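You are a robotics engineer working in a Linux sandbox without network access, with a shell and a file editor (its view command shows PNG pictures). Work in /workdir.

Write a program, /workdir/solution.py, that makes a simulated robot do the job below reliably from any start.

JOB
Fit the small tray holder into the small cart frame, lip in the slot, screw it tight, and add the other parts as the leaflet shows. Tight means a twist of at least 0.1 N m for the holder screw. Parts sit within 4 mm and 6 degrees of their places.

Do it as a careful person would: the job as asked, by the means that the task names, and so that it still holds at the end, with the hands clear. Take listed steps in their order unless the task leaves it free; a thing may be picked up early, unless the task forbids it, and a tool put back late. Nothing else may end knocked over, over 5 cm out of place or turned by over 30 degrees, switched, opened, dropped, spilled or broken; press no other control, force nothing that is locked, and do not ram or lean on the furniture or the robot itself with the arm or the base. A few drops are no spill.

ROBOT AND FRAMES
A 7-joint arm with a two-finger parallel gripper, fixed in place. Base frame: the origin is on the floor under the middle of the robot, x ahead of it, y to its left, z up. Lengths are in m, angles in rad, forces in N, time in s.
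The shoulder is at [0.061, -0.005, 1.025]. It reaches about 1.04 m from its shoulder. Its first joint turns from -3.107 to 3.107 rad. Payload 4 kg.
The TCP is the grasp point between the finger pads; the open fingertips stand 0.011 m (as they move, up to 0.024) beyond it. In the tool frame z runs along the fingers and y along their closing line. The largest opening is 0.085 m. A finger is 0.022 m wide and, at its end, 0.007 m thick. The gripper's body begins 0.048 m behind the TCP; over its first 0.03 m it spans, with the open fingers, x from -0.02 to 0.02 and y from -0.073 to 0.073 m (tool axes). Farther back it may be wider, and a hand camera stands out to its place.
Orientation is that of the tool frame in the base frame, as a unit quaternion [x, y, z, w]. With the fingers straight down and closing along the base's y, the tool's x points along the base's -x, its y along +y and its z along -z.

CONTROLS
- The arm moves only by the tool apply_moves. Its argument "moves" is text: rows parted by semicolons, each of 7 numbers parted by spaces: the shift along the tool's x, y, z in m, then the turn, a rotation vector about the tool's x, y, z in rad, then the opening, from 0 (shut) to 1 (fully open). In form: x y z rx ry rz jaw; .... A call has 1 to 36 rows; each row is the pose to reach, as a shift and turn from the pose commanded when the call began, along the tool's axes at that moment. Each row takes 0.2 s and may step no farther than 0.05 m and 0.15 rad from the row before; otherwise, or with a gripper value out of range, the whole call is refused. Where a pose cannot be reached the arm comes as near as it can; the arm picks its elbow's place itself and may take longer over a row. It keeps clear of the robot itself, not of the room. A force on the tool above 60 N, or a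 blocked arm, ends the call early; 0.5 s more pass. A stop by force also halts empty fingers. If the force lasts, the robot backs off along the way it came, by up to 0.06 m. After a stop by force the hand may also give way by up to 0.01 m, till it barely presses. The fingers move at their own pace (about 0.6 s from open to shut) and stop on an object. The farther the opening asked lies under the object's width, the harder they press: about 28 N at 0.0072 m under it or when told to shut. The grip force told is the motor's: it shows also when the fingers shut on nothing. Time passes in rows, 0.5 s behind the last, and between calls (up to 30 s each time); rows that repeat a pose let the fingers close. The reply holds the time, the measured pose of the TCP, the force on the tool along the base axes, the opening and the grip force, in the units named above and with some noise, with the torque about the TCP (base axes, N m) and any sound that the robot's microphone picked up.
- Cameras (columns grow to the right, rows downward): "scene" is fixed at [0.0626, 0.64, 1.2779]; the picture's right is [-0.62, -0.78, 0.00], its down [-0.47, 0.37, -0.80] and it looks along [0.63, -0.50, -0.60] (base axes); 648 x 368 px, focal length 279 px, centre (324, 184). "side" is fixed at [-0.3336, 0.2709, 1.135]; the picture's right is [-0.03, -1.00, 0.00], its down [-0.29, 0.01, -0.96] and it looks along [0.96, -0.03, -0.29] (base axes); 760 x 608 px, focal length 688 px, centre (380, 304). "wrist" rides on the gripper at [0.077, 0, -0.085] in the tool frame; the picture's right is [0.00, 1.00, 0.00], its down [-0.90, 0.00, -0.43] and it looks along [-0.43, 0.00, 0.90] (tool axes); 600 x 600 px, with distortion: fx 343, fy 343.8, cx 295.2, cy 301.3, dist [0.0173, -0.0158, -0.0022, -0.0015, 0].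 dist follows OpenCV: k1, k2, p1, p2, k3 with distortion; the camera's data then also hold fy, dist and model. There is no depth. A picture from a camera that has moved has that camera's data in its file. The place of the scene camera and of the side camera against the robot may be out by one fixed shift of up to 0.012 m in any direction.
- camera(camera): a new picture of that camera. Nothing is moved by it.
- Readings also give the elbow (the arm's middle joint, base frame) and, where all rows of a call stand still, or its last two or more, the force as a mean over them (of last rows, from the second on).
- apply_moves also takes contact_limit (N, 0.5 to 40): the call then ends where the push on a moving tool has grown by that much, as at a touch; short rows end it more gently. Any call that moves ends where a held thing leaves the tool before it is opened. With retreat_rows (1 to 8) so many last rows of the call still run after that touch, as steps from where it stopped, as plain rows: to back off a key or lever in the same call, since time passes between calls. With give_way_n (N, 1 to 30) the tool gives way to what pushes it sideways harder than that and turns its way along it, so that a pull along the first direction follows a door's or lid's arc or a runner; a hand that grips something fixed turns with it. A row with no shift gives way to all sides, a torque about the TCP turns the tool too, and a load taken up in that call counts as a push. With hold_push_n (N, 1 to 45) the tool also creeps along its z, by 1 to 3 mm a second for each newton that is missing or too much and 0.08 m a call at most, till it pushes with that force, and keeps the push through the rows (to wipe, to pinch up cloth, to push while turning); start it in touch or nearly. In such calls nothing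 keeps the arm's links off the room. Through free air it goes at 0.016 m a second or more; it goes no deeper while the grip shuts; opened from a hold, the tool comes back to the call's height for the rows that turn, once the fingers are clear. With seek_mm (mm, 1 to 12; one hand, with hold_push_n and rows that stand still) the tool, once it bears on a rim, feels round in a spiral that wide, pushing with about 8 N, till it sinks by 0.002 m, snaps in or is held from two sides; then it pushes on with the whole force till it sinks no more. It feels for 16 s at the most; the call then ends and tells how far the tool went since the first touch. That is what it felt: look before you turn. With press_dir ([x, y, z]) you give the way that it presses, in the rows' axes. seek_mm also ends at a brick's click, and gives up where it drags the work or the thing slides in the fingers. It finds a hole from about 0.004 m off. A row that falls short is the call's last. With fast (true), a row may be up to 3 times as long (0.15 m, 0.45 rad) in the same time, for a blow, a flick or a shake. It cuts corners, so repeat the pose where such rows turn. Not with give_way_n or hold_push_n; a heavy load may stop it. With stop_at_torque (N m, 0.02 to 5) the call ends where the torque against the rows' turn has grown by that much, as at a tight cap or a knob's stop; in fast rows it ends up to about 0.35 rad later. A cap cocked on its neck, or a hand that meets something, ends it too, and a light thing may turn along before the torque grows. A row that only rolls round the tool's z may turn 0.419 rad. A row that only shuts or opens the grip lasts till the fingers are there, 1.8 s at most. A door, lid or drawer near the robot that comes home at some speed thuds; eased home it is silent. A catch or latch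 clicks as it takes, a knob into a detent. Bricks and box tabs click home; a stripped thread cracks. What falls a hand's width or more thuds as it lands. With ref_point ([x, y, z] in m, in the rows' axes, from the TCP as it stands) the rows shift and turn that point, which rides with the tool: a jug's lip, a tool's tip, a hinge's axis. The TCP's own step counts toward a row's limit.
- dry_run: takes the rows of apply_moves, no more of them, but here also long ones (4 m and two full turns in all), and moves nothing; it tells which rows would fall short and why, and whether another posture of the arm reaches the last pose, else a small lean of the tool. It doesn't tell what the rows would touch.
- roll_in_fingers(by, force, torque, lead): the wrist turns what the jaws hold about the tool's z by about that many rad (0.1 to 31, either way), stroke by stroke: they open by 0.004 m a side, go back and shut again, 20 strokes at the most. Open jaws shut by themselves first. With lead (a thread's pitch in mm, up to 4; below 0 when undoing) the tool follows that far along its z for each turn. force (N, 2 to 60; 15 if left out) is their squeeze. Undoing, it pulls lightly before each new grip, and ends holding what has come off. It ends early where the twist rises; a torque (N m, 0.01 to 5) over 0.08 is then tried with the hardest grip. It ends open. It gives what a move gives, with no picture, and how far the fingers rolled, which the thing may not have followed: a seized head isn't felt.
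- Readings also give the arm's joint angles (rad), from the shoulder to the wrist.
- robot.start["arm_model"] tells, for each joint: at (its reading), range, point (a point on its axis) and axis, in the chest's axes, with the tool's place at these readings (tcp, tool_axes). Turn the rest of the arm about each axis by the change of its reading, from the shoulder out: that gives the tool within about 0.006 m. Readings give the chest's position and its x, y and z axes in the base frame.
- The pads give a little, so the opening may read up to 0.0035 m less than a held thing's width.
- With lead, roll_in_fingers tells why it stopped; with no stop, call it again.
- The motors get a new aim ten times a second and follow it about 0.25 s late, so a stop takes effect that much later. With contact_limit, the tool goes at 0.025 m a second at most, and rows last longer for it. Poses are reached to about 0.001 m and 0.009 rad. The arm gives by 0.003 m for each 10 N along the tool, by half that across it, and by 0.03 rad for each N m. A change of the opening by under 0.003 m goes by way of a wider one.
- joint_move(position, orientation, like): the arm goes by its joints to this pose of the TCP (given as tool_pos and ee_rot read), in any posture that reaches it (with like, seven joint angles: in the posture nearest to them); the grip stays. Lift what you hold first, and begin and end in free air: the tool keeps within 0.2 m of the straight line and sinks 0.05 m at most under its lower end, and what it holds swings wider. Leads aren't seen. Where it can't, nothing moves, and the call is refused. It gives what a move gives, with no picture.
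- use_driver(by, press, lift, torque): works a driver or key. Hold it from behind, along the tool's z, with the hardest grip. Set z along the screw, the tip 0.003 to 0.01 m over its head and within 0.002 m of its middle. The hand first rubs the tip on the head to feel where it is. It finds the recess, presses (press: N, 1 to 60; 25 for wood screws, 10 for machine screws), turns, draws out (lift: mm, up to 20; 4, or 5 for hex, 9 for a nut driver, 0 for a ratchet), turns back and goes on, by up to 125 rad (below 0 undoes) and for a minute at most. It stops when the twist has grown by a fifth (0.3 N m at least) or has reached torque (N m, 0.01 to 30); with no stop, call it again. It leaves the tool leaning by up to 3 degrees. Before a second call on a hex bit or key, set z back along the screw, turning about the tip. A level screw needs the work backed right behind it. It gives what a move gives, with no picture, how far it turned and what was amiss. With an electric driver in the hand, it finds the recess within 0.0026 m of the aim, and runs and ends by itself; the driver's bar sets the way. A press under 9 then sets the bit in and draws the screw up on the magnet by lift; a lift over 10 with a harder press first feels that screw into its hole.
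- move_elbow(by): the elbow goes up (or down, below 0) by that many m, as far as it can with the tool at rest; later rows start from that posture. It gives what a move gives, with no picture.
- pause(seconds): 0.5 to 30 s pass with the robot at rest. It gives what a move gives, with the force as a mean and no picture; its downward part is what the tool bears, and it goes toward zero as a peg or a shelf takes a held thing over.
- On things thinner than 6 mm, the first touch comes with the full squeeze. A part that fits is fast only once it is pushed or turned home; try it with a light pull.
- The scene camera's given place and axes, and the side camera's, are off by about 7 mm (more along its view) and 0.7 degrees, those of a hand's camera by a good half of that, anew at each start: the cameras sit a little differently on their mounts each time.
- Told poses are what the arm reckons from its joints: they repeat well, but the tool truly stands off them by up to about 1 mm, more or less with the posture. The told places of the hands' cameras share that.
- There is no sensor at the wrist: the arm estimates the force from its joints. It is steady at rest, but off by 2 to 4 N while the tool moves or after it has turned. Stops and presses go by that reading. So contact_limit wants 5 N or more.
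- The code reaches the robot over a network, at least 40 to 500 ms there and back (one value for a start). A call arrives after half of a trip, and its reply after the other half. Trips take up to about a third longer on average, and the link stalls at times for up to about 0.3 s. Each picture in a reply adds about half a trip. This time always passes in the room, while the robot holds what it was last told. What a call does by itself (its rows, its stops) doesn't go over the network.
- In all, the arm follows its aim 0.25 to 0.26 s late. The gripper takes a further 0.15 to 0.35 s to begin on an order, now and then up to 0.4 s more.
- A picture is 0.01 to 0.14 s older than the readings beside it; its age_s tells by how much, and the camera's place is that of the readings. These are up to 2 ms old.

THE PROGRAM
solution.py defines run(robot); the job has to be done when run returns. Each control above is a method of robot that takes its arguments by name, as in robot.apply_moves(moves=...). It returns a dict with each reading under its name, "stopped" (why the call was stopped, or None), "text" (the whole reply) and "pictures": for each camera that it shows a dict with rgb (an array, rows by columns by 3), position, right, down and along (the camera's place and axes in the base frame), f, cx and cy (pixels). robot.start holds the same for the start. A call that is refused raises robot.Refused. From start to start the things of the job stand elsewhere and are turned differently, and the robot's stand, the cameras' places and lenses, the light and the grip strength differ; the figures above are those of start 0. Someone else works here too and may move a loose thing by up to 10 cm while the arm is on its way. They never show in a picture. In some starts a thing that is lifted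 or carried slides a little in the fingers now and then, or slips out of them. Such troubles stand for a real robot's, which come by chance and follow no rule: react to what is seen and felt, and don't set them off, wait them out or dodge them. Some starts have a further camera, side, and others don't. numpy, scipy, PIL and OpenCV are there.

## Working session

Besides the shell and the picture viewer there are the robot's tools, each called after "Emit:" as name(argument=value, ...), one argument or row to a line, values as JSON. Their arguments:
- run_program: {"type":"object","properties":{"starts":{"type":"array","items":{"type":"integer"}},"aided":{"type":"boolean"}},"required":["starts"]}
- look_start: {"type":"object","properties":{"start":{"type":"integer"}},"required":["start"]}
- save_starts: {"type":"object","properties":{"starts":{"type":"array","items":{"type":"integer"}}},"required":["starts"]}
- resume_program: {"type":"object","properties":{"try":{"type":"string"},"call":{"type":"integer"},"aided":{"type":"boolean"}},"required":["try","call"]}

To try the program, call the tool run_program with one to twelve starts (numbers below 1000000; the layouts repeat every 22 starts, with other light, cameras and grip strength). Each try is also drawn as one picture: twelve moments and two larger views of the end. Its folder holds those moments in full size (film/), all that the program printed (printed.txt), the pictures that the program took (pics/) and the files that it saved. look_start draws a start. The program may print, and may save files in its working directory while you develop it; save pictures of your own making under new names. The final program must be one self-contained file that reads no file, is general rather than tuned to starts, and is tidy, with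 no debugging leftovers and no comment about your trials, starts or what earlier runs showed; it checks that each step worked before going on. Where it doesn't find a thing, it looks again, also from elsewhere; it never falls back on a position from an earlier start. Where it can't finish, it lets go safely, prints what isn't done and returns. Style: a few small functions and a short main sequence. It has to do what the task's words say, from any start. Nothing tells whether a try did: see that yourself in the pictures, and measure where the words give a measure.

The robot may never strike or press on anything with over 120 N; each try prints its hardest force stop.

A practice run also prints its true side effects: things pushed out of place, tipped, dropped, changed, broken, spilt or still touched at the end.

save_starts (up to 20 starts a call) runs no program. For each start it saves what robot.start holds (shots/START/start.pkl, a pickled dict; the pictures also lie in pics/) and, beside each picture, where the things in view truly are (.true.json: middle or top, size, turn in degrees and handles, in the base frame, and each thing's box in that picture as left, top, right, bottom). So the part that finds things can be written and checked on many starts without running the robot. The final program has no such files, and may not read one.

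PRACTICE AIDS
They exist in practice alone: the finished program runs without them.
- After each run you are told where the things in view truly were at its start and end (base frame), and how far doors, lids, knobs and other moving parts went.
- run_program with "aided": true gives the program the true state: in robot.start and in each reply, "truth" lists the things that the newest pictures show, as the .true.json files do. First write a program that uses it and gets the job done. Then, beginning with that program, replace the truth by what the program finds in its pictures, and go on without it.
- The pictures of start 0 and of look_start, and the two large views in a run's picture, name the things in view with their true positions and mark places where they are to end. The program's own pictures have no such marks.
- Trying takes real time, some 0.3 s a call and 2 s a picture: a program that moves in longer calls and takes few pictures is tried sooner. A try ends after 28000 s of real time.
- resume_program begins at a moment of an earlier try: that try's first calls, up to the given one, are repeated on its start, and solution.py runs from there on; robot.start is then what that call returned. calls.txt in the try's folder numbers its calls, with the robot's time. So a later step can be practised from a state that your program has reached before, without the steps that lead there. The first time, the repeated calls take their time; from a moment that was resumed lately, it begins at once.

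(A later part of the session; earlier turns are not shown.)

```bash
cd /workdir; cat dev/p5_things.py dev/p6_plan.py
```

```text
# ---------------------------------------------------------------- the things and how to hold them

Grip = namedtuple("Grip", "tool width free squeeze cost margin", defaults=[1.5])


def either_way(values):
    return sorted({*values, *(-value for value in values)})


def grips(point, headings, leans, width, free, squeeze=0, depth=0, cost=0):
    """Holds with the fingertips at a point of a thing, or a depth past it. The openings are in mm; `free` lets go."""
    return [Grip(mm(*point) @ facing(heading) @ deg(y=lean) @ mm(z=depth - fingertip(width)), width, free, squeeze, cost)
            for heading in headings for lean in either_way(leans)]


def variants(shape, holds):
    """The holds, shifted and leaned a little for tight corners, as far as the pads still meet the thing."""
    for grip, shift, lean in product(holds, (0, -6, 6), (0, 5)):
        tip = mm(z=fingertip(grip.width))
        T = grip.tool @ tip @ deg(y=lean) @ mm(shift)
        x, y, z = apply(inv(T), shape.points).T / MM
        if 2 * abs(y[(abs(x) < 8.5) & (z < -2.5)]).max(initial=0) > 0.8 * grip.width:
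            yield grip._replace(tool=T @ inv(tip), cost=grip.cost + 2 * abs(shift))


def squared(shape, tool, width):
    """A hold after the thing has turned about its own axis between the closing fingers, down to a width."""
    return deg(z=min(range(-60, 61), key=lambda a: abs(np.ptp(shape.points @ (deg(z=a) @ tool)[:3, 1]) / MM + 0.7 - width)
                     + abs(a) / 20)) @ tool


def wall_grips(x, y, z, width, squeeze=0):
    """Holds on the four walls of a pan, to slide it over the bench."""
    return [grip for sign in (-1, 1) for point, headings in (((sign * x, 0, z), ACROSS_X), ((0, sign * y, z), ACROSS_Y))
            for lean in LEANS for grip in grips(point + UP * lean / 6, headings, [lean], width, width + 16, squeeze)]


def low_grips(rest, z, width, free, height=1.3):
    """Holds on a lying thing, so far along its axis, with the fingers' lower corners just over the bench.

    Those that hide its tip from the camera have a cost.
    """
    x, y, _ = apply(rest, (0, 0, z * MM))
    return [Grip(inv(rest) @ pose((x, y, height * MM)) @ facing(heading) @ mm(lean / 45 * 11 - corner) @ deg(y=lean)
                 @ mm(corner, 0, -fingertip(width)), width, free, 0, 0 if heading else 25)
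            for heading in ACROSS_Y for corner in (-11, 11) for lean in np.sign(corner) * np.array([0, 15, 32, 42, 52, 60])]


def lying(shape, tilt, spin=0):
    """A tilted shape, with its middle over the origin and its lowest point at that level."""
    R = deg(y=tilt) @ deg(z=spin)
    points = apply(R, shape.points)
    return pose(-np.r_[(points.min(0) + points.max(0))[:2] / 2, points[:, 2].min()]) @ R


@dataclass(eq=False)
class Thing:
    name: str
    shape: Shape
    symmetry: int = 360              # degrees after which it looks the same
    rests: tuple = (np.eye(4),)      # how it may have been laid on the bench
    falls: tuple = ()                # how else it may lie after a fall
    tint: tuple = (0, -0.6, -1.1)    # how it differs from the bench: brightness, redness, yellowness
    level: float = 0.75              # the share of its height at which that shows best
    least: float = 0.12              # the weakest match that counts
    clear: float = 0.5               # the least share of its outline that has to show
    shiny: bool = False
    grips: tuple = ()
    drags: tuple = ()
    rise: float = 25                 # mm that take it out of its seat
    drop: float = 3                  # mm over its seat at which it may be let go
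    wobble: float = 0                # degrees by which it may lean in its seat
    parking: np.ndarray = None       # its hole in the wooden block
    pose: np.ndarray = None
    home: np.ndarray = None          # where it was first taken from
    seats: tuple = ()                # the seats that it has been taken to
    seated: bool = False

    def period(self, rest):
        """After how many degrees round the vertical it looks the same, lying so."""
        return self.symmetry if abs(rest[2, 2]) > 0.95 else 360

    def middle(self):
        return apply(self.pose, self.shape.middle)

    def top(self, T):
        return apply(T, self.shape.points)[:, 2].max()

    def refit(self, views, others):
        """Its pose as the views show it, if it has hardly moved, and the share of its outline that they confirm."""
        lean = self.wobble * self.seated
        return fit(self.shape, self.pose, views, others, (4, 4, 0, lean, lean, 5), pose(self.middle()), 24 if lean else 12)

    def in_hand(self, was, pads, view, others):
        """Its pose between the pads, where it may have slid or swivelled, and the share of its outline that the view confirms."""
        play, best, share, support = (max(0.8, self.shape.radius * 20), 0.5, 3, 1, 6, 3), was, 0, 0
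        for slip in [] if self.blurs(was) else SLIPS:
            T, part = fit(self.shape, pads @ slip @ inv(pads) @ was, [view], others, play, pads, 8 if slip is SLIPS[0] else 16)
            count = part * len(view.outline(self.shape, T, others))
            if slip is SLIPS[0] or (part > max(0.65, share + 0.12) and count > 1.15 * support):
                best, share, support = T if part > 0.6 else was, part, count
        return best, share

    def spun(self, T):
        """Of the poses that look like a given one, that which keeps its last heading, or lies the way its holds are drawn."""
        def likeness(U):
            if upright(U) and self.pose is not None:
                return U[:3, 0] @ self.pose[:3, 0]
            return max(R[2, :3] @ U[2, :3] for R in [*self.rests, *self.falls])

        return max(turns(T, self.symmetry), key=likeness)

    def blurs(self, T):
        """Whether, at a pose, it mirrors its ground so that its outline does not show."""
        return self.shiny and abs(T[2, 2]) < 0.5

    def near(self, goal, shift, turn):
        """Whether it is within so many mm and degrees of a pose, or of one that looks the same."""
        middle = pose(self.shape.middle)
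        return any(close(self.pose @ middle, goal @ deg(z=a) @ middle, shift, turn) for a in range(0, 360, self.symmetry))

    def sits(self, goal):
        return self.near(goal, 3.5 + self.wobble, 5 + self.wobble) if self.seated else self.near(goal, 8, 30)

    def laid(self, tilted=None):
        """The pose on the bench that is most like its present one, or a tilted one that faces the same way."""
        rest = max([*self.rests, *self.falls], key=lambda R: R[2, :3] @ self.pose[2, :3])
        T = self.pose @ inv(rest)
        return pose((*T[:2, 3], BENCH_Z), np.arctan2(T[1, 0] - T[0, 1], T[0, 0] + T[1, 1]) * UP) @ (rest if tilted is None else tilted)

    def rough_grips(self, axes, headings, leans, sides, shifts, margin):
        """Holds on a small thing as it lies, good enough to take it into the open. The hand may lean sideways too."""
        points, holds = apply(self.pose, self.shape.points), []
        middle = pose(points.mean(0), turn_of(axes))
        for heading, lean, side, shift in product(headings, *map(either_way, (leans, sides, shifts))):
            corner = 11 * np.sign(lean)
            T = middle @ facing(heading) @ mm(shift + lean / 45 * 11 - corner, 0, 5) @ deg(y=lean) @ deg(x=side) @ mm(corner)
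            span = apply(inv(T), points)[:, 1] / MM
            width = np.ptp(span)
            T = T @ mm(0, span.min() + width / 2, -fingertip(width))
            T = pose(max(0, points[:, 2].min() + 1.3 * MM - lowest(hand(np.eye(4), width + 9), T)) * UP) @ T
            x, _, z = apply(inv(T), points).T / MM
            covered = np.mean((abs(x) < 11) & (z < fingertip(width) - 1))
            if covered > 0.15:
                holds.append(Grip(inv(self.pose) @ T, width, width + 9, 0, 2 * width + abs(side) + 200 * (1 - covered), margin))
        return holds


ACROSS_Y, ACROSS_X, ROUND, LEANS = (0, 180), (90, 270), range(0, 360, 15), (0, 10, 20, 30, 40)
ACROSS_CORNERS = [a + sign * b for a in ACROSS_Y for sign in (-1, 1) for b in (22, 38, 55)]
FROM_ALL_SIDES = ROUND, (0, 22, 45), (0, 22, 45), [0], 1.5
ALONG_A_WALL = ACROSS_X + ACROSS_Y, (0, 3, 6, 12), (0, 14, 28), (6, 9, 11, 13), 0
SLIPS = [np.eye(4), mm(z=5), mm(x=4.5), mm(x=-4.5), *(deg(y=a) for a in (7, -7, 14, -14, 22, -22))]
SCREW_HOLES = mm(-58, -99, 75), mm(58, -99, 75)
CLIP_HOLE = mm(106, 0, 76.8)
DRIVER_STAND = mm(106, 0, 0)
PITCH, THREAD = 1.0, 5.7  # mm: how far a screw goes in with each turn, and in all
FROM_ABOVE = grips((0, 0, 17.5), ROUND, [0], 10.6, 22)
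PRESSING = grips((0, 0, 23), ACROSS_Y, (0, 10), 27.4, 39)
FROM_BEHIND = grips((0, 0, 156), ACROSS_Y, [0], 33, 52)


def catalogue():
    """All things, in the order in which they are sought."""
    screw, driver = lying(SCREW, 80.5), mm(z=-1.3) @ lying(DRIVER, 86.7)
    clip, clip_on_edge = lying(CLIP, 90), lying(CLIP, 90, 90)
    return [
        Thing("frame", FRAME, 90, tint=(-1, -0.5, -0.5), least=0),
        Thing("block", BLOCK),
        Thing("leaflet", LEAFLET, 1, [deg(z=a) for a in (-8, -4, 0, 4, 8)], level=0, least=0, clear=0.25),
        Thing("tray holder", HOLDER, drop=5, grips=grips((0, 91.2, 33.5), ACROSS_Y, (0, 8, 16, 28), 26, 38),
              drags=[grip for x in (-84, 84) for grip in grips((x, -40, 48), ACROSS_X, LEANS, 1.5, 18)]),
        Thing("drip tray", TRAY, drags=wall_grips(80.5, 75.5, 23.5, 1.5),
              grips=[grip for a in LEANS[:3] for grip in grips((0, -68, 32.5 + a / 6), ACROSS_Y, [a], 12, 28)]),
        Thing("grease cup", CUP, 180, drags=wall_grips(50.5, 40.5, 22, 9),
              grips=grips((0, 0, 7), ACROSS_Y, LEANS[:3], 48, 38, 56) + grips((0, 0, 7), ACROSS_X, LEANS[:3], 67, 57, 75)),
        Thing("foil insert", FOIL, 180, drags=wall_grips(45.3, 35.3, 25, 6, 4),
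              grips=[grip for a in LEANS[:4] for grip in grips((0, 0, 26.5 + a / 6), ACROSS_Y, [a], 77, 85, 75.3)]),
        Thing("screwdriver", DRIVER, 1, [driver], tint=(-0.5, -1, -0.2), rise=98, wobble=3,
              grips=low_grips(driver, 152, 33, 50, 3)),
        Thing("strainer", STRAINER, 1, falls=(lying(STRAINER, 126.7), lying(STRAINER, 180)), tint=(0, 0, 1), level=0.35,
              parking=mm(68, 0, 7),
              grips=grips((0, 0, 17.5), ROUND, LEANS, 14, 27) + grips((0, 0, 8), ACROSS_Y, range(70, 181, 10), 40, 52, depth=4)),
        Thing("hose clip", CLIP, 180, (np.eye(4), clip), (clip_on_edge, lying(CLIP, 180)), (0, 0.7, -0.3), parking=mm(18, 0, 4.8),
              grips=grips((0, 0, 23), ACROSS_X, LEANS, 17.4, 29) + grips((0, 0, 23), ACROSS_Y, (*LEANS, 150, 180), 27.4, 39)
              + grips((0, 0, 25), ACROSS_CORNERS, LEANS, 31, 40, cost=30)
              + low_grips(clip, 24, 27.4, 39) + low_grips(clip_on_edge, 24, 17.4, 29, 5)),
        *(Thing(name, SCREW, 1, falls=(screw, lying(SCREW, 180)), level=0.85, least=0.14, clear=0.72, shiny=True,
                drop=2, parking=mm(x, 0, 4),
                grips=grips((0, 0, 17.5), ROUND, LEANS, 10.6, 22) + low_grips(screw, 19.5, 10.6, 22)
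                + grips((0, 0, 13), ACROSS_Y, (150, 180), 5.7, 18))
          for name, x in (("first screw", -28), ("second screw", -72)))]


# ---------------------------------------------------------------- planning

CRUISE_Z = BENCH_Z + 122 * MM
STAND_OFF = mm(z=-45)
Way = namedtuple("Way", "cost slant")
Move = namedtuple("Move", "cost grip goal slant_out slant_in slide")
NO_WAY = Way(np.inf, UP)
SLANTS = np.array([(0.25, 0, 1), (-0.25, 0, 1), (0, 0.25, 1), (0, -0.25, 1)])


def collides(bodies, path, obstacles, margin):
    """Whether bodies that ride with the tool come within a margin (mm) of an obstacle along a path."""
    for (A, B), (shape, T), (other, U) in product(zip(path, path[1:]), bodies, obstacles):
        A, B = inv(U) @ A @ T, inv(U) @ B @ T
        a, b = apply(A, shape.middle), apply(B, shape.middle)
        if norm((a + b) / 2 - other.middle) < shape.radius + other.radius + norm(b - a) / 2 + margin * MM and (
                other.cuts(apply(A, shape.points), apply(B, shape.points), margin * MM).any()
                or shape.cuts(apply(inv(A), other.points), apply(inv(B), other.points), margin * MM).any()):
            return True
    return False


def lowest(bodies, T):
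    return min(apply(T @ U, shape.points)[:, 2].min() for shape, U in bodies)


def cruise(T, bodies, slant=UP, over=0):
    """The pose, along a slant from the given one, at which the bodies pass over the frame and over a height.

    It leans a little toward the robot if that brings it within reach.
    """
    T = pose(max(0, max(CRUISE_Z, over + 20 * MM) - lowest(bodies, T)) * slant) @ T
    inward = unit(np.cross(T[:3, 3] - SHOULDER, UP)) @ T[:3, :3]
    return next(filter(reachable, (T @ deg(*inward * lean) for lean in (0, 2, 4))), T)


def high_place(T, lean=0.0):
    """A pose like the given one, but high over the bench, near the robot, and with a share of its lean."""
    azimuth, radius, _, roll = polar(T)[:4]
    return from_polar(azimuth, min(radius, 0.48), BENCH_Z + 0.33, np.clip(roll, -2.6, 2.6), *lean * polar(T)[4:])


def strain(T):
    """How awkward a tool pose is, counted in degrees of lean."""
    return norm(polar(T)[4:]) / DEG + 1.5 * polar(T)[3] ** 2 if T[2, 2] < -0.45 and reachable(T) else np.inf


def access(thing, T, grip, others, seated, lifted=True):
    """The best way for the hand to come to a thing at a pose, and to leave with it.

    Things are set down, and taken out of seats, plumb; else the whole way may slant.
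    """
    tool, empty = T @ grip.tool, hand(np.eye(4), max(grip.free, grip.width))
    if strain(tool) == np.inf or lowest(hand(np.eye(4), grip.width), tool) < BENCH_Z + 0.3 * MM:
        return NO_WAY
    load, back, raised = [(thing.shape, inv(grip.tool))], tool @ STAND_OFF, mm(z=thing.rise) @ tool
    plumb, scrape = lifted and (seated or T is not thing.pose), min(2, thing.shape.radius / MM / 20 - 1)
    if plumb and not seated and collides(load, [mm(z=4) @ tool, raised], others, scrape - 1):
        return NO_WAY
    costs = {grip.margin: 40, 4: 15, 9: 0}
    for margin in list(costs):
        if collides(empty, [back, mm(z=margin + thing.drop * seated) @ tool, raised][:2 + plumb], others, margin):
            costs = {m: cost for m, cost in costs.items() if m < margin}
            break
    for margin, slant in product(reversed(costs), [UP, tool[:3, 2] / tool[2, 2], *SLANTS]):
        start = raised if plumb else pose(12 * MM * slant) @ tool
        legs = [[back, cruise(back, empty, slant, thing.top(T))], [start, cruise(start, empty + load, slant)]][:1 + lifted]
        if (all(reachable(U) for leg in legs for U in leg) and not any(collides(empty, leg, others, margin) for leg in legs)
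                and not (lifted and collides(load, legs[1], others, scrape - 2 * seated))):
            return Way(strain(tool) + costs[margin] + grip.cost, slant)
    return NO_WAY


def carry(holds, start, goals, way):
    """The best move that lifts a thing, by one of the holds, from a pose to one of the goals."""
    first, best = [(strain(start @ grip.tool) + 2 * grip.cost, grip) for grip in holds], None
    pairs = [(cost + strain(goal @ grip.tool), grip, goal) for cost, grip in first
             if cost < np.inf and (len(goals) < 20 or way(start, grip) is not NO_WAY) for goal in goals]
    for least, grip, goal in sorted(pairs, key=lambda pair: pair[0]):
        bound = best.cost if best else np.inf
        if least < bound and way(start, grip).cost < bound and way(start, grip).cost + way(goal, grip).cost < bound:
            out, end = way(start, grip), way(goal, grip)
            best = Move(out.cost + end.cost, grip, goal, out.slant, end.slant, False)
    return best


def track(start, goal):
    """Poses along the straight line between two poses."""
    return [pose(k * (goal - start)[:3, 3]) @ start @ pose(turn=k * turn_of(inv(start) @ goal)) for k in np.linspace(0, 1, 17)]


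def slide(thing, goal, others):
    """The best move that slides a thing over the bench to a goal."""
    path = [mm(z=5) @ T for T in track(thing.pose, goal)[::2]]
    if not thing.drags or collides([(thing.shape, np.eye(4))], path[1:], others, 2):
        return None
    for grip in sorted([*thing.grips, *thing.drags], key=lambda g: strain(thing.pose @ g.tool) + strain(goal @ g.tool)):
        tools = [T @ grip.tool for T in path]
        if all(map(reachable, tools)) and not collides(hand(np.eye(4), grip.width), tools, others, 3):
            out, end = (access(thing, T, grip, others, False, lifted=False) for T in (thing.pose, goal))
            if out.cost + end.cost < np.inf:
                return Move(out.cost + end.cost, grip, goal, out.slant, end.slant, True)


def free_spots(shape, T, others, room=10):
    """Poses on the bench round a given one where a shape has room, the nearest first."""
    middle, steps = apply(T, shape.middle), [k * (37 + 2 * abs(k)) for k in range(-8, 9)]
    for x, y, turn in sorted(product(steps, steps, (0, 30, -30, 60, -60, 90, -90)), key=lambda s: norm(np.array(s))):
        U = mm(x, y) @ pose(middle) @ deg(z=turn) @ pose(-middle) @ T
        if not collides([(shape, np.eye(4))], [U, mm(z=130) @ U], others, room):
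            yield U


def plan(thing, holds, goals, others, seated):
    """The moves that take a thing to one of the goals by one of the holds: directly, or with a change of grip on the bench."""
    known = {}

    def way(T, grip):
        key = (*np.rint((T @ grip.tool).ravel() * 1e4), grip.free)
        if key not in known:
            known[key] = access(thing, T, grip, others, thing.seated if T is thing.pose else seated and any(T is U for U in goals))
        return known[key]

    def by_way_of_bench(first_holds):
        first_holds = [grip for grip in first_holds if way(thing.pose, grip).cost < np.inf]
        for spot in islice(free_spots(thing.shape, near, others), 150 if first_holds or thing.drags else 0):
            last = carry(holds, spot, goals, way)
            first = last and (carry(first_holds, thing.pose, [spot], way) or slide(thing, spot, others))
            if first:
                return [first, last]
        return []

    near = goals[0] if thing.seated else thing.laid()
    steady = not (thing.seated and seated) and (thing.parking is None or not upright(near))
    for choice in (list, lambda some: list(variants(thing.shape, some))):
        direct = carry(choice(holds), thing.pose, goals, way)
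        if moves := [direct] if direct else steady and by_way_of_bench(choice(thing.grips)):
            return moves
    return []


def turns(T, symmetry):
    """A pose, turned by multiples of so many degrees."""
    return [T @ deg(z=a) for a in range(0, 360, max(symmetry, 30))]
```

```bash
cd /workdir; cat dev/p3_view.py; cat dev/hv.py
```

```text
# ---------------------------------------------------------------- fitting shapes to pictures

class View:
    """One picture. `mount` is how the camera truly sits against its told place."""

    def __init__(self, picture, mount, blockers=()):
        self.told = np.eye(4)
        self.told[:3] = np.column_stack([picture[k] for k in ("right", "down", "along", "position")])
        self.mount, self.blockers = mount, list(blockers)
        self.focal = np.array([picture["f"], picture.get("fy", picture["f"])])
        self.centre = np.array([picture["cx"], picture["cy"]])
        self.dist = np.array(picture.get("dist", np.zeros(5)), float)
        self.rgb = np.asarray(picture["rgb"])
        red, green, blue = cv2.split(np.log(cv2.GaussianBlur(self.rgb.astype(np.float32), (0, 0), 0.7) + 25))
        self.tones = cv2.merge([np.exp((red + green + blue) / 3) / 130, 2 * (red - green), 2 * (green - blue)])

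    @property
    def camera(self):
        return self.told @ self.mount

    def project(self, points):
        """Pixels of points; those behind the camera land outside the picture."""
        local = apply(inv(self.camera), points)
        flat = local[..., :2] / np.maximum(local[..., 2:], 0.02 * norm(local)[..., None])
        x, y = np.moveaxis(np.clip(flat, -1, 1), -1, 0)
        k1, k2, p1, p2, k3 = self.dist
        r = x * x + y * y
        gain = r * (k1 + r * (k2 + r * k3))
        bend = [x * gain + 2 * p1 * x * y + p2 * (r + 2 * x * x), y * gain + p1 * (r + 2 * y * y) + 2 * p2 * x * y]
        return (flat + np.stack(bend, -1)) * self.focal + self.centre

    def uncovered(self, others, level):
        """A mask of the pixels that show neither the fingers nor what the others have above a level."""
        mask = np.ones(self.rgb.shape[:2], np.float32)
        for points in [apply(T, solid) for shape, T in self.blockers + list(others) for solid in shape.solids]:
            if len(points := points[points[:, 2] > level]):
                cv2.fillConvexPoly(mask, cv2.convexHull(self.project(points).round().astype(np.int32)), 0)
        return cv2.erode(mask, np.ones((5, 5)), borderValue=0)

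    def sees(self, points, others=()):
        pixels = self.project(points)
        seen = ((pixels > 4) & (pixels < np.array(self.rgb.shape[1::-1]) - 5)).all(-1)
        for shape, T in self.blockers + list(others):
            seen[seen] = ~shape.hides(apply(inv(T), points[seen]), apply(inv(T), self.camera[:3, 3]))
        return seen

    def outline(self, shape, T, others):
        """Indices of a shape's points that show as an edge in the picture."""
        index = shape.outline(apply(inv(T), self.camera[:3, 3]))
        return index[self.sees(apply(T, shape.points[index]), others)]

    def edges(self, shape, T, reach, others=()):
        """Outline points, their normals in the picture, and the place and strength of the edge found for each.

        The outline is first shifted as a whole to where it meets the most edges.
        """
        index = self.outline(shape, T, others)
        points = shape.points[index]
        if not len(index):
            return points, np.zeros((0, 2)), np.zeros((0, 2)), np.zeros(0)
        pixels = self.project(apply(T, points))
        along = unit(self.project(apply(T, points + shape.tangents[index] * 0.1 * MM)) - pixels)
        across = along[:, ::-1] * [1, -1]
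        offsets = np.arange(-2 * reach - 3, 2 * reach + 4) / 2
        lines = pixels[:, None] + offsets[:, None] * across[:, None]
        profile = np.mean([sample(self.tones, lines + k * along[:, None]) for k in (-1.5, 0, 1.5)], axis=0)
        slope = norm(profile[:, 2:] - profile[:, :-2])
        before, here, after, offsets = slope[:, :-2], slope[:, 1:-1], slope[:, 2:], offsets[2:-2]
        peaks = here * ((here >= before) & (here > after))
        each, moves = np.arange(len(index)), np.array(list(product(np.linspace(-reach, reach, 17), repeat=2)))
        expected = np.clip(moves @ across.T, -reach, reach)
        support = np.minimum(here, 0.15)[each, np.rint(2 * (expected - offsets[0])).astype(int)].sum(1)
        expected = expected[(support * np.exp(-0.15 * (norm(moves) / reach) ** 2)).argmax()]
        spread = min(reach, 1 + np.ptp(pixels, axis=0).max() * reach / 200)
        best = each, (np.sqrt(peaks) * np.exp(-0.5 * ((offsets - expected[:, None]) / spread) ** 2)).argmax(1)
        fine = 0.25 * (after - before)[best] / np.maximum((2 * here - before - after)[best], 1e-6)
        shift = offsets[best[1]] + np.clip(fine, -0.25, 0.25)
        return points, across, pixels + shift[:, None] * across, peaks[best]


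def sample(image, pixels):
    return cv2.remap(image, pixels.astype(np.float32), None, cv2.INTER_LINEAR, borderMode=cv2.BORDER_REPLICATE)


ON_BENCH = (10, 10, 0, 0, 0, 10)
ANYHOW = (10,) * 6
RIGID = (0,) * 6
Match = namedtuple("Match", "pose share score")
LEVELS = 0, 14, 22, 48.5, 67, 85  # mm: the bench, the block, the floors of cup, holder and tray, the rails


def fit(shape, T, views, others=(), play=ON_BENCH, about=None, reach=8, mount_play=RIGID):
    """Lay a shape's outline on the edges in the views; returns its pose and the share of outline confirmed.

    `play` is how far the pose may be off (mm along, degrees round the axes of `about`), and `mount_play`
    the same for the camera on its mount, which is corrected in place. Edges are sought within `reach` pixels.
    """
    scale = np.r_[play, mount_play] * np.tile(np.repeat([MM, DEG], 3), 2)
    about = pose(T[:3, 3]) if about is None else about
    total, share = np.zeros(12), 0.0
    for pixels_off in [r for r in (24, 16, 12, 8, 8, 5, 5, 3, 3, 2, 2) if r <= reach]:
        slopes, misses, strengths, slack = [], [], [], []
        for view in views:
            points, across, found, strength = view.edges(shape, T, pixels_off, others)
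            points = apply(T, points)
            pixels = view.project(points)
            push = np.stack([((view.project(points + e * 1e-5) - pixels) * across).sum(1) / 1e-5 for e in np.eye(3)], 1)
            slopes.append(np.hstack([sign * part @ U[:3, :3] for sign, U in ((1, about), (-1, view.camera))
                                     for part in (push, np.cross(points - U[:3, 3], push))]))
            misses.append(((found - pixels) * across).sum(1))
            strengths.append(strength)
            slack.append(np.maximum(1.2, norm(push) * 0.65 * MM))
        slope, miss, strength = np.vstack(slopes) * scale, np.concatenate(misses), np.concatenate(strengths)
        if len(miss) < 10:
            return T, 0.0
        weight = np.clip(strength / 0.08, 0, 1) ** 2 / (1 + (3 * miss / pixels_off) ** 2)
        step = np.linalg.solve((slope.T * weight) @ slope + np.eye(12), (slope.T * weight) @ miss - total)
        total += step
        step *= scale
        T = about @ pose(step[:3], step[3:6]) @ inv(about) @ T
        views[0].mount[:] = views[0].mount @ pose(step[6:9], step[9:])
        share = np.mean((abs(miss) < np.concatenate(slack)) & (strength > 0.035))
    return T, share


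def plan_view(views, masks, grid, ground, tint):
    """How much each point of a level grid differs from the ground there by a tint, from 0 to 1."""
    total, weights = np.zeros(grid.shape[:2]), 0.05
    for view, mask in zip(views, masks):
        pixels, sight = view.project(grid), view.camera[:3, 3] - grid
        weight = ground * sample(mask, pixels) * (sight[..., 2] / norm(sight) ** 2) ** 4
        if weight.any():
            value = sample(view.tones @ np.float32(tint), pixels)
            total += weight * np.clip(value - np.median(value[weight > 0.2 * weight.max()]), -0.1, 1)
            weights = weights + weight
    return np.float32(total / weights)


def stencil(shape, T, cell):
    """A filter that rewards a shape's footprint and penalises a band round it."""
    half = int(shape.radius / cell) + 7
    inside = np.zeros((2 * half + 1,) * 2, np.float32)
    for solid in shape.solids:
        cv2.fillConvexPoly(inside, cv2.convexHull((apply(T, solid)[:, :2] / cell + half).round().astype(np.int32)), 1)
    band = cv2.dilate(inside, cv2.getStructuringElement(cv2.MORPH_ELLIPSE, (9, 9))) - inside
    return inside / inside.sum() - band / band.sum()


def flats(grid, others, overhang):
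    """Which points of a level grid lie on a flat top of one of the others, or within so many cells of one."""
    def within(points, margin):
        return np.any([shape.cuts(*[apply(inv(T), points.reshape(-1, 3))] * 2, margin) for shape, T in others], axis=0)

    tops = within(grid, 1.2 * MM) & ~within(grid + 3 * MM * UP, 0)
    return cv2.dilate(cv2.erode(np.uint8(tops).reshape(grid.shape[:2]), None, iterations=3), None, iterations=3 + overhang)


def candidates(thing, rest, views, area, others):
    """The likeliest spots for a thing lying as in `rest` within a level area (pose, half sizes).

    Each comes with how like its footprint the blot there is, and how strong.
    """
    middle, half_x, half_y = area
    cell, raised = np.clip(thing.shape.radius / 15, MM, 4 * MM), middle[2, 3] > BENCH_Z + MM
    x, y = np.meshgrid(np.arange(-half_x, half_x, cell), np.arange(-half_y, half_y, cell))
    grid = apply(middle, np.dstack([x, y, 0 * x]))
    masks = [view.uncovered(others, raised * (middle[2, 3] + 3 * MM)) for view in views]
    ground = flats(grid, others, 0 if thing.shiny else 15) if raised else 1
    plan = plan_view(views, masks, grid + (0.5 if thing.blurs(rest) else thing.level) * thing.top(rest) * UP, ground, thing.tint)
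    headings = [deg(z=a) for a in range(0, thing.period(rest), 6)]
    stencils = [stencil(thing.shape, T @ rest, cell) for T in headings]
    scores = np.array([cv2.filter2D(plan, -1, s, borderType=cv2.BORDER_CONSTANT) for s in stencils])
    best, heading = scores.max(0), scores.argmax(0)
    for _ in range(5):
        at = np.unravel_index(best.argmax(), best.shape)
        footprint = cv2.GaussianBlur(np.float32(stencils[heading[at]] > 0), (0, 0), 1)
        blot = cv2.getRectSubPix(plan, footprint.shape, np.float32(at[::-1]))
        likeness = cv2.matchTemplate(blot, footprint, cv2.TM_CCOEFF_NORMED).item()
        yield middle @ pose((x[at], y[at], 0)) @ headings[heading[at]], likeness, best[at]
        best[np.hypot(x - x[at], y - y[at]) < 12 * MM] = -1


def nearest_views(views, shape, T, others):
    """The three views that show most of a shape."""
    points = apply(T, shape.points[::len(shape.points) // 40 + 1])
    return sorted(views, key=lambda v: -v.sees(points, others).sum() / norm((v.camera - T)[:3, 3]) ** 2)[:3]


def matches(thing, rests, views, area, others):
    """Poses within a level area that look like a thing."""
    play = ON_BENCH if area[0][2, 3] < BENCH_Z + MM else ANYHOW
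    for rest in rests:
        for spot, likeness, score in candidates(thing, rest, views, area, others):
            if thing.blurs(rest):
                yield Match(spot @ rest, likeness, score)
            elif score > thing.least:
                near = nearest_views(views, thing.shape, spot @ rest, others)
                for turn in range(0, thing.period(rest), 90):
                    yield Match(*fit(thing.shape, spot @ deg(z=turn) @ rest, near, others, play, spot), score)


def edge_distances(view, others):
    """For eight directions, how far each pixel is from an edge that no known thing accounts for."""
    across, down = (cv2.Sobel(view.tones, cv2.CV_32F, *order, scale=1000) for order in ((1, 0), (0, 1)))
    edges = cv2.Canny(np.int16(across), np.int16(down), 200, 400, L2gradient=True) * view.uncovered([], 0)
    for shape, T in others:
        for pixel in view.project(apply(T, shape.points[view.outline(shape, T, [])])):
            cv2.circle(edges, pixel.round().astype(int).tolist(), 3, 0, -1)
    direction = ((down - 1j * across) ** 2).sum(2)
    return np.array([cv2.distanceTransform(np.uint8((edges == 0) | (abs(np.angle(direction / 1j ** (k / 2))) > 0.7)), cv2.DIST_L2, 3)
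                     for k in range(8)])


def scattered(poses, count, shift, turn):
    """So many random poses round each given one, by about so many mm and degrees."""
    poses = np.repeat(poses, count, axis=0)
    poses[:, :3, :3] = Rotation.from_rotvec(np.random.normal(0, turn, (len(poses), 3)) * DEG).as_matrix() @ poses[:, :3, :3]
    poses[:, :3, 3] += np.random.normal(0, shift, (len(poses), 3)) * MM
    return poses


def tumbles(shape, T, views, others):
    """Guesses at how a shape lies after a fall from a pose: a swarm of poses climbs toward the edges in the views."""
    maps, index = [edge_distances(view, others) for view in views], shape.outline(apply(inv(T), T[:3, 3] + [0.05, 0.03, 0.4]))
    index = index[np.linspace(0, len(index) - 1, 70).astype(int)]
    ends = (shape.points[index] - shape.middle + [[[0]], [[MM]]] * shape.tangents[index]).reshape(-1, 3)

    def support(poses, blur):
        points, total = ends @ poses[:, :3, :3].transpose(0, 2, 1) + poses[:, None, :3, 3], 0
        for view, distances in zip(views, maps):
            a, b = np.split(view.project(points), 2, axis=1)
            column, row = np.clip(a.round().astype(int), 0, np.array(distances.shape[:0:-1]) - 1).T
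            direction = np.rint(np.arctan2(*(b - a).T[::-1]) * 8 / np.pi).astype(int) % 8
            total += np.sqrt(np.exp(-(distances[direction, row, column] / blur) ** 2).mean(0))
        return total * (points[..., 2].min(1) > BENCH_Z - 5 * MM)

    swarm = scattered([pose((*apply(T, shape.middle)[:2], BENCH_Z + 55 * MM), turn_of(T))], 30000, (70, 70, 30), (25, 25, 45))
    worth = np.concatenate([support(part, 25) for part in np.split(swarm, 10)])
    for count, step in ((500, 14), (400, 12), (300, 10), (200, 8), (150, 6), (100, 4), (60, 3), (30, 2)):
        parents = swarm[np.argsort(-worth)[:count]]
        swarm = scattered(parents, 24, 0.7 * step, 0.6 * step)
        swarm[::24] = parents
        worth = support(swarm, 1.4 * step)
        best = 24 * np.arange(count) + worth.reshape(count, 24).argmax(1)
        swarm, worth = swarm[best], worth[best]
    return swarm @ pose(-shape.middle)


def askew(shape, guesses, views, others):
    """Matches at any angle, starting from guessed poses."""
    found = [fit(shape, T, views, others, ANYHOW, reach=24) for T in guesses]
    for T, _ in sorted(found, key=lambda pair: -pair[1])[:8]:
        for _ in range(4):
            T, share = fit(shape, T, views, others, ANYHOW, reach=24)
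            yield Match(T, share, 0.3)


def possible(thing, T, views, others):
    """Whether a thing may be at a pose: in sight, over the bench, not face down in another, no pan on its edge."""
    points = apply(T, thing.shape.points)
    low = points[points[:, 2].argmin()]
    core = np.array([low + 4 * MM * UP, apply(T, thing.shape.middle)])
    if low[2] < BENCH_Z - 4 * MM or (thing.drags and T[2, 2] < 0.5):
        return False
    if T[2, 2] < -0.3 and any(shape.cuts(*apply(inv(U), core)[:, None], 0) for shape, U in others):
        return False
    return any(len(view.outline(thing.shape, T, others)) > 0.3 * len(thing.shape.outline(apply(inv(T), view.camera[:3, 3])))
               for view in views)


def best_match(thing, found, views, others):
    """The best of the matches for a thing, or None if none is good enough."""
    good = [m for m in found if m.share > thing.clear and m.share * m.score > thing.least and possible(thing, m.pose, views, others)]
    return max(good, key=lambda m: m.share ** 2 * m.score, default=None)


def search(thing, point, fell_here, views, others):
    """The best match for a thing round a point: in a seat, on some flat, or askew where it fell."""
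    shape, small = thing.shape, thing.parking is not None
    seats = [T for T in thing.seats if norm((T[:3, 3] - point)[:2]) < 0.15][-1:]
    found = [Match(*fit(shape, T, views, others, (2, 2, 0, 4 * small, 4 * small, 3), reach=12), 0.4) for T in seats]
    for level in LEVELS if small else [0]:
        area = pose((*point[:2], BENCH_Z + level * MM)), 0.16 + shape.radius, 0.16 + shape.radius
        found += matches(thing, [*thing.rests, *thing.falls], views, area, others)
    match = best_match(thing, found, views, others)
    if fell_here and not (match and match.share > 0.78):
        guesses = [U @ pose(-shape.middle) for T in seats for k in (0.3, 1) for U in scattered([T @ pose(shape.middle)], 20, 5 * k, 20 * k)]
        found += askew(shape, guesses + ([] if small else list(tumbles(shape, thing.pose, views, others))), views, others)
    return best_match(thing, found, views, others)


exec(open('/workdir/dev/dv.py').read())
import collections
E=collections.defaultdict(list)
for r in sorted(glob.glob('/workdir/runs/'+sys.argv[1]))[int(sys.argv[2])::2]:
    r=r.split('/')[-1]
    for c in cases(r):
        if c.kind!='hold' or c.width<3: continue
        key={'first screw':'r screw','second screw':'r screw','screwdriver':'driver'}.get(c.name,c.name)
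        L=[t for t in c.truth or [] if key in t['name'] and norm(t['centre']-apply(c.T,c.shape.middle))<.03]
        if not L: continue
        T,s=c.thing.in_hand(c.T,c.at@mm(z=fingertip(c.width)-5),c.view(),c.others); d=(L[0]['centre']-apply(T,c.shape.middle))*1000@c.at[:3,:3]
        if key=='driver': d=d@c.at[:3,:3].T@T[:3,:3]; d[:2]*=1-4.3/norm(d[:2])
        E[key].append(norm(d[:2]))
        if norm(d[:2])>2.2 or s<.6: print(r[-2:],c.n,key,'%.2f'%s,d.round(1),end='; ')
print({k:(len(v),round(float(np.mean(v)),1)) for k,v in E.items()})
```

```bash
cd /workdir; cat dev/dv.py | head -80; cat dev/dbg.py; grep -n "roll_in_fingers" -A8 dev/mock.py
```

```text
import sys,glob,json,pickle,time; sys.path.insert(0,'/workdir/dev')
from util import load,save,gam
from mont import mont
for _f in sorted(glob.glob('/workdir/dev/p[0-9]*_*.py')): exec(compile(open(_f).read(),_f,'exec'))
np.set_printoptions(suppress=True,precision=2,linewidth=170)
def P6(T): return np.r_[T[:3,3]*1000,turn_of(T)/DEG]
def overlay(v,items,crop=None,s=2,g=0.7,others=()):
    im=cv2.resize(gam(v.rgb,g)[:,:,::-1],None,fx=s,fy=s,interpolation=cv2.INTER_CUBIC); allp=[]
    for sh,T in items:
        i=sh.outline(apply(inv(T),v.camera[:3,3])); P=apply(T,sh.points[i]); P=P[v.sees(P,others)]
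        for u in (v.project(P)+.5)*s-.5: cv2.circle(im,(int(u[0]*8),int(u[1]*8)),7,(0,255,0),-1,cv2.LINE_AA,3); allp.append(u)
    if crop:
        c=(np.min(allp,0)+np.max(allp,0))/2 if allp else (300*s,200*s); im=cv2.getRectSubPix(im,crop,(float(int(c[0]))+.5,float(int(c[1]))+.5))
    return im
def edge_report(sh,T,views,minn=12,others=()):
    G={}
    for v in views:
        pts,ac,fo,st=v.edges(sh,T,3,others); px=v.project(apply(T,pts)); miss=((fo-px)*ac).sum(1)
        push=np.stack([((v.project(apply(T,pts+e*1e-5))-px)*ac).sum(1)/1e-2 for e in np.eye(3)],1)
        for p,a,m,s in zip(pts,push,miss,st):
            t=sh.tangents[norm(sh.points-p).argmin()]
            if abs(t).max()<0.9999 or s<0.04: continue
            k=tuple('*' if abs(t[i])>.5 else '%.1f'%(p[i]*1000) for i in range(3)); G.setdefault(k,[]).append(np.r_[a,m])
    for k in sorted(G):
        A=np.array(G[k])
        if len(A)<minn: continue
        w=np.ones(len(A))
        for _ in range(6):
            H=(A[:,:3].T*w)@A[:,:3]+np.eye(3)*0.01*len(A); x=np.linalg.solve(H,(A[:,:3].T*w)@A[:,3]); w=1/(1+((A[:,3]-A[:,:3]@x)/.5)**2)
        print('   %-22s n=%d'%(','.join(k),len(A)),x.round(1),end='\n')
from truth import *
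from types import SimpleNamespace as NS
CAM=np.array([[0,-.903,-.43,.077],[1,0,0,0],[0,-.43,.903,-.085],[0,0,0,1]])
def vload(f,M,w=85):
    v=View(load(f),M); v.tool=v.told@inv(CAM); v.blockers=hand(v.tool,w)[:1]; return v
def wpics(run): return sorted(glob.glob('/workdir/runs/%s/pics/*wrist.png'%run),key=lambda f:int(f.split('/')[-1].split('_')[0]))
def cases(run):
    run=glob.glob('/workdir/runs/'+run)[0]
    cams=[int(l.split()[0]) for l in open(run+'/calls.txt') if l.split()[-1]=='camera'][::-1]; P=wpics(run.split('/')[-1])[::-1]; C=catalogue(); out=[]
    for c in pickle.load(open(glob.glob(run+'/**/cases.pkl',recursive=True)[0],'rb')):
        c=NS(**c)
        if c.n not in cams or c.kind=='search': continue
        c.file=P[cams.index(c.n)]; c.run=run.split('/')[-1]; i=[t.name for t in C].index(c.name); c.thing=C[i]; c.shape=C[i].shape
        c.T=c.poses[i] if c.kind=='confirm' else c.at@inv(c.tool); c.F=c.poses[0]
        c.others=[(t.shape,T) for t,T in zip(C,c.poses) if T is not None and t is not C[i]]+[(SURROUNDS,c.F)]
        c.view=lambda c=c: View(load(c.file),c.mount.copy(),hand(c.at,c.width)[:1]); out.append(c)
    return out
def tile(ims,cols,f='/tmp/m.png'):
    while len(ims)%cols: ims.append(ims[0]*0)
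    cv2.imwrite(f,np.vstack([np.hstack(ims[i:i+cols]) for i in range(0,len(ims),cols)]))
def lab(im,t): im=np.ascontiguousarray(im); cv2.putText(im,t,(3,14),0,.5,(0,255,255),1); return im
def pics(run,ns,M,w=85):
    run=glob.glob('/workdir/runs/'+run)[0].split('/')[-1]
    cams=[int(l.split()[0]) for l in open('/workdir/runs/%s/calls.txt'%run) if l.split()[-1]=='camera'][::-1]; P=wpics(run)[::-1]
    return [vload(P[cams.index(n)],M,w) for n in ns if n in cams]
def state(run,k=1): return pickle.load(open(sorted(glob.glob('/workdir/runs/%s/state_*.pkl'%run))[k],'rb'))
def world(run,k=-1):
    c=pickle.load(open('/workdir/runs/%s/cases.pkl'%run,'rb'))[k]; C=catalogue()
    for t,T in zip(C,c['poses']): t.pose=T
    return C
def oth(C,t): return [(u.shape,u.pose) for u in C if u is not t and u.pose is not None]+[(SURROUNDS,C[0].pose)]
def hits(bodies,path,C,t,m=1.5): return [u.name[-6:] for u in C if u is not t and u.pose is not None and collides(bodies,path,[(u.shape,u.pose)],m)]
def searches(pat,name='',first=True):
    out=[]
    for run in sorted(glob.glob('/workdir/runs/'+pat)):
        run=run.split('/')[-1]; C=catalogue(); seen=[]
        for c in pickle.load(open('/workdir/runs/%s/cases.pkl'%run,'rb')):
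            c=NS(**c)
            if c.kind!='search' or not c.fell or name not in c.name: continue
            i=[t.name for t in C].index(c.name); c.C=catalogue(); c.run=run; c.thing=c.C[i]; c.shape=c.thing.shape; c.F=c.poses[0]
            for t,T in zip(c.C,c.poses): t.pose=T
            c.thing.seats=c.seats; key={'first screw':'r screw','second screw':'r screw','screwdriver':'driver'}.get(c.name,c.name)
            L=[t for t in c.truth or [] if key in t['name']]
            if key=='r screw': o=c.C[21-i]; L=[t for t in L if o.pose is None or norm(t['centre']-o.middle())>.008]
            c.tr=L[0] if L else None; c.p=np.array(c.tr['centre']) if L else None
            if first and any(n==c.name and (p is None and c.p is None or p is not None and c.p is not None and norm(p-c.p)<.002) for n,p in seen): continue
            seen.append((c.name,c.p)); c.others=oth(c.C,c.thing)[:-1]; c.views=lambda c=c: pics(c.run,range(c.n0+1,c.n+1),c.mount.copy()); c.tag='%s@%d'%(run[1:3]+'_'+run[9:],c.n); out.append(c)
    return out
def spot(v,p,size=(240,200),s=4):
    u=v.project(p); im=cv2.getRectSubPix(gam(v.rgb,.7)[:,:,::-1],(int(size[0]/s),int(size[1]/s)),(float(u[0]),float(u[1]))); return cv2.resize(im,size,interpolation=cv2.INTER_CUBIC)


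# ---- dev only
import pickle,time,traceback,sys,os
np.set_printoptions(suppress=True,precision=1,linewidth=200)
W=None; LAST={}
def P6(T): return np.r_[T[:3,3]*1000,turn_of(T)/DEG]
def FP(T):
    U=inv(W.frame.pose)@T; return '%s y%.0f t%.1f'%((U[:3,3]*1000).round(1),np.arctan2(U[1,0],U[0,0])/DEG if abs(U[2,2])>.5 else np.arctan2(U[1,2],U[0,2])/DEG,np.arccos(min(1,abs(U[2,2])))/DEG)
class Spy:
    def __init__(s,r): s.r=r; s.n=0; s.start=r.start; s.Refused=r.Refused
    def __getattr__(s,k):
        def f(**kw):
            try: o=getattr(s.r,k)(**kw)
            except s.Refused as e: print('  @%d REFUSED'%s.n,k,e); FAULTS.append('@%d refused %s'%(s.n,k)); raise
            s.n+=1; LAST.update(o); LAST['n']=s.n
            if k in('roll_in_fingers','use_driver','move_elbow') or o.get('stopped') or 'seek_mm' in kw or any('sound' in q or 'heard' in q for q in o):
                print('    @%d'%s.n,k,(apply(inv(W.frame.pose),o['tool_pos'])*1000).round(1) if 'tool_pos' in o and W.frame.pose is not None else '',o.get('ft_force'),o.get('grip_width'),{q:(v[:150 if k!='apply_moves' or q!='stopped' else 60] if isinstance(v,str) else v) for q,v in o.items() if v is not None and 'in row' not in q and q not in ('text','truth','pictures','elbow','chest axes','chest position','joint angles','ee_rot',"joints allow a turn about the tool's z of",'tool_pos','ft_force','wrist_torque','grip_width','gripper_force','mean force','stops so far','clock')})
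            return o
        return f
def truth(th):
    key={'first screw':'r screw','second screw':'r screw','screwdriver':'driver'}.get(th.name,th.name)
    c=apply(th.pose,th.shape.middle); L=[t for t in LAST.get('truth',[]) if key in t['name']]
    if not L: return ''
    t=min(L,key=lambda t:norm(t['centre']-c)); return 'TRUE d%s t%d'%(((t['centre']-c)@W.frame.pose[:3,:3]*1000).round(1),t['tilt'])
_fit=fit
def fit(*a,**k):
    r=_fit(*a,**k); LAST.setdefault('shares',[]).append(r); return r
def wrap_(cls,name,after=None,before=None):
    f=getattr(cls,name)
    def g(s,*a,**k):
        b=before(s,*a,**k) if before else None
        try: r=None; r=f(s,*a,**k); return r
        finally:
            if after: after(s,b,r,*a,**k)
    setattr(cls,name,g)
wrap_(Bench,'confirm',lambda s,b,r,th,*a,**k:print('   @%d confirm'%LAST['n'],th.name,'%.2f'%LAST['shares'][-1][1],'moved',P6(inv(b)@LAST['shares'][-1][0]),FP(th.pose),truth(th)),lambda s,th,*a,**k:th.pose)
def _h(s,b,r,*a,**k):
    th,g=b; print('   @%d hold'%LAST['n'],th.name,'w%.1f'%s.arm.width,['%.2f'%q[1] for q in LAST['shares'][1:]],P6(g.tool@inv(s.grip.tool)),truth(th))
def _hb(s,*a,**k): LAST['shares']=[(np.eye(4),0)]; return s.held,s.grip
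wrap_(Worker,'check_hold',_h,_hb)
wrap_(Worker,'pick',lambda s,b,r,*a,**k:print('   w %.1f f %.1f'%(s.arm.width,LAST['gripper_force'])),lambda s,th,g,*a,**k:print('  @%d pick'%LAST.get('n',0),th.name,FP(th.pose),'roll/lean',(polar(th.pose@g.tool)[3:]/DEG).round(),'w',g.width))
wrap_(Worker,'approach',lambda s,b,r,*a,**k:print('  @%d over'%LAST['n'],FP(r[0]),'roll/lean',(polar(r[0]@s.grip.tool)[3:]/DEG).round()) if r else 0)
wrap_(Worker,'release',None,lambda s,goal,*a,**k:print('   release at',FP(s.arm.at@inv(s.grip.tool))))
wrap_(Bench,'seek',lambda s,b,r,th:print('  @%d SEEK'%LAST['n'],th.name,FP(th.pose) if th.pose is not None else None))
def _stop(s,th):
    if len(FAULTS)>=MAXF: raise RuntimeError('dev stop')
wrap_(Bench,'seek',None,_stop)
wrap_(Bench,'take_stock',lambda s,b,r:print(' F',P6(s.frame.pose),'M',P6(s.arm.mount)) if s.frame.pose is not None else 0)
CASES=[]
def case(kind,s,th): CASES.append(dict(kind=kind,n=LAST['n'],name=th.name,mount=s.arm.mount.copy(),at=s.arm.at,width=s.arm.width,poses=[t.pose for t in s.things],truth=LAST.get('truth'),tool=s.grip.tool if s.grip else None))
wrap_(Bench,'confirm',None,lambda s,th,*a,**k:(case('confirm',s,th),CASES[-1].update(n=LAST['n']+1)))
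wrap_(Worker,'line_up',lambda s,b,r,goal,base,h:print('   base %.2f'%LAST['shares'][-1][1],P6(inv(goal)@r)[:2]) if base and r is not None else 0)
wrap_(Worker,'check_hold',None,lambda s,*a,**k:(case('hold',s,s.held),CASES[-1].update(n=LAST['n']+1)))
_bm=best_match
def best_match(th,found,*a):
    found=sorted(found,key=lambda m:-m[1]**2*m[2]); m=_bm(th,found,*a); alt=[r for r in found if not m or norm((r[0]-m[0])[:3,3])>.02]
    if m or alt: print('   match',th.name,FP(m[0])+' %.2f/%.2f'%m[1:] if m else None,'alt %s %.2f/%.2f'%(FP(alt[0][0]),*alt[0][1:3]) if alt else '',truth(NS(name=th.name,shape=th.shape,pose=m[0])) if m and len(a[0])<4 else '')
    return m
from types import SimpleNamespace as NS
_se=search
def search(th,p,f,V,O):
    r=_se(th,p,f,V,O); case('search',W,th); CASES[-1].update(n0=CAMS[-len(V)]-1,point=p,fell=f,seats=th.seats,match=r and tuple(r)); return r
CAMS=[]
wrap_(Arm,'look',lambda s,b,r:CAMS.append(LAST['n']))
_F=Fault.__init__
FAULTS=[]
def _fi(s,*a): _F(s,*a); print('  @%d FAULT'%LAST.get('n',0),*a,(np.round(LAST['joint angles'],2).tolist(),LAST.get('text','')[:300]) if 'reach' in str(a[0]) else ''); FAULTS.append('@%d %s'%(LAST.get('n',0),str(a[0])[:60]))
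Fault.__init__=_fi
_steps=steps; _run=run
def steps(w):
    global W; W=w; L=_steps(w)
    if STATE:
        st=pickle.loads(STATE); w.arm.mount[:]=st['mount']; w.arm.opening=min(85,w.arm.width); w.robot.n=st['n']
        for t,d in zip(w.things,st['things']): t.__dict__.update(d)
        w.__dict__.update(st['extra'])
        L=L[[n for n,_ in L].index(st['step']):]
    def mk(n,f):
        def g():
            print('== %s @%d t=%.0f cpu=%.0f'%(n,w.robot.n,LAST.get('clock',0),time.process_time()))
            pickle.dump(dict(step=n,n=w.robot.n,mount=w.arm.mount,things=[{k:v for k,v in t.__dict__.items() if k in('pose','seated','home','seats')} for t in w.things],extra={}),open('state_%03d.pkl'%w.robot.n,'wb'))
            f()
        return g
    return [(n,mk(n,f)) for n,f in L if not any(k in n for k in SKIP)]
def run(robot):
    import contextlib
    with open('log.txt','w') as f, contextlib.redirect_stdout(f): run2(robot)
    print('END calls',LAST['n'],RESULT or FAULTS)
RESULT=[]
def run2(robot):
    if 'tool_pos' not in robot.start: robot.start.update(robot.pause(seconds=.5))
    try: _run(Spy(robot))
    except Exception: print('\n'.join(l for l in traceback.format_exc().splitlines() if '^' not in l and ' in g' not in l and 'r=None' not in l)[-350:]); FAULTS.append('CRASH')
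    pickle.dump(CASES,open('cases.pkl','wb')); print('END calls',LAST['n'],'cpu %.0f'%time.process_time(),FAULTS)
19:    def roll_in_fingers(s,**k): return s.rep(stopped='twist')
20:    use_driver=roll_in_fingers
21-    def pause(s,**k): return s.rep()
22-def fit(shape,T,*a,**k): LAST.setdefault('shares',[]).append((T,.9)); return T,.9
23-_pick=Worker.pick
24-def pick(s,th,g,*a): R.obj=18 if g.width==31 else g.width; R.th=th; return _pick(s,th,g,*a)
25-Worker.pick=pick
26-def seek(s,th):
27-    if th.pose[2,2]>.8 and not th.seated: th.pose=pose((*th.pose[:2,3],BENCH_Z))@deg(z=np.arctan2(th.pose[1,0],th.pose[0,0])/DEG)
28-    elif -.55<th.pose[2,2]<-.45: th.pose=pose((*th.middle()[:2],BENCH_Z))@deg(z=np.arctan2(th.pose[1,2],th.pose[0,2])/DEG)@[*th.rests,*th.falls][1]
```

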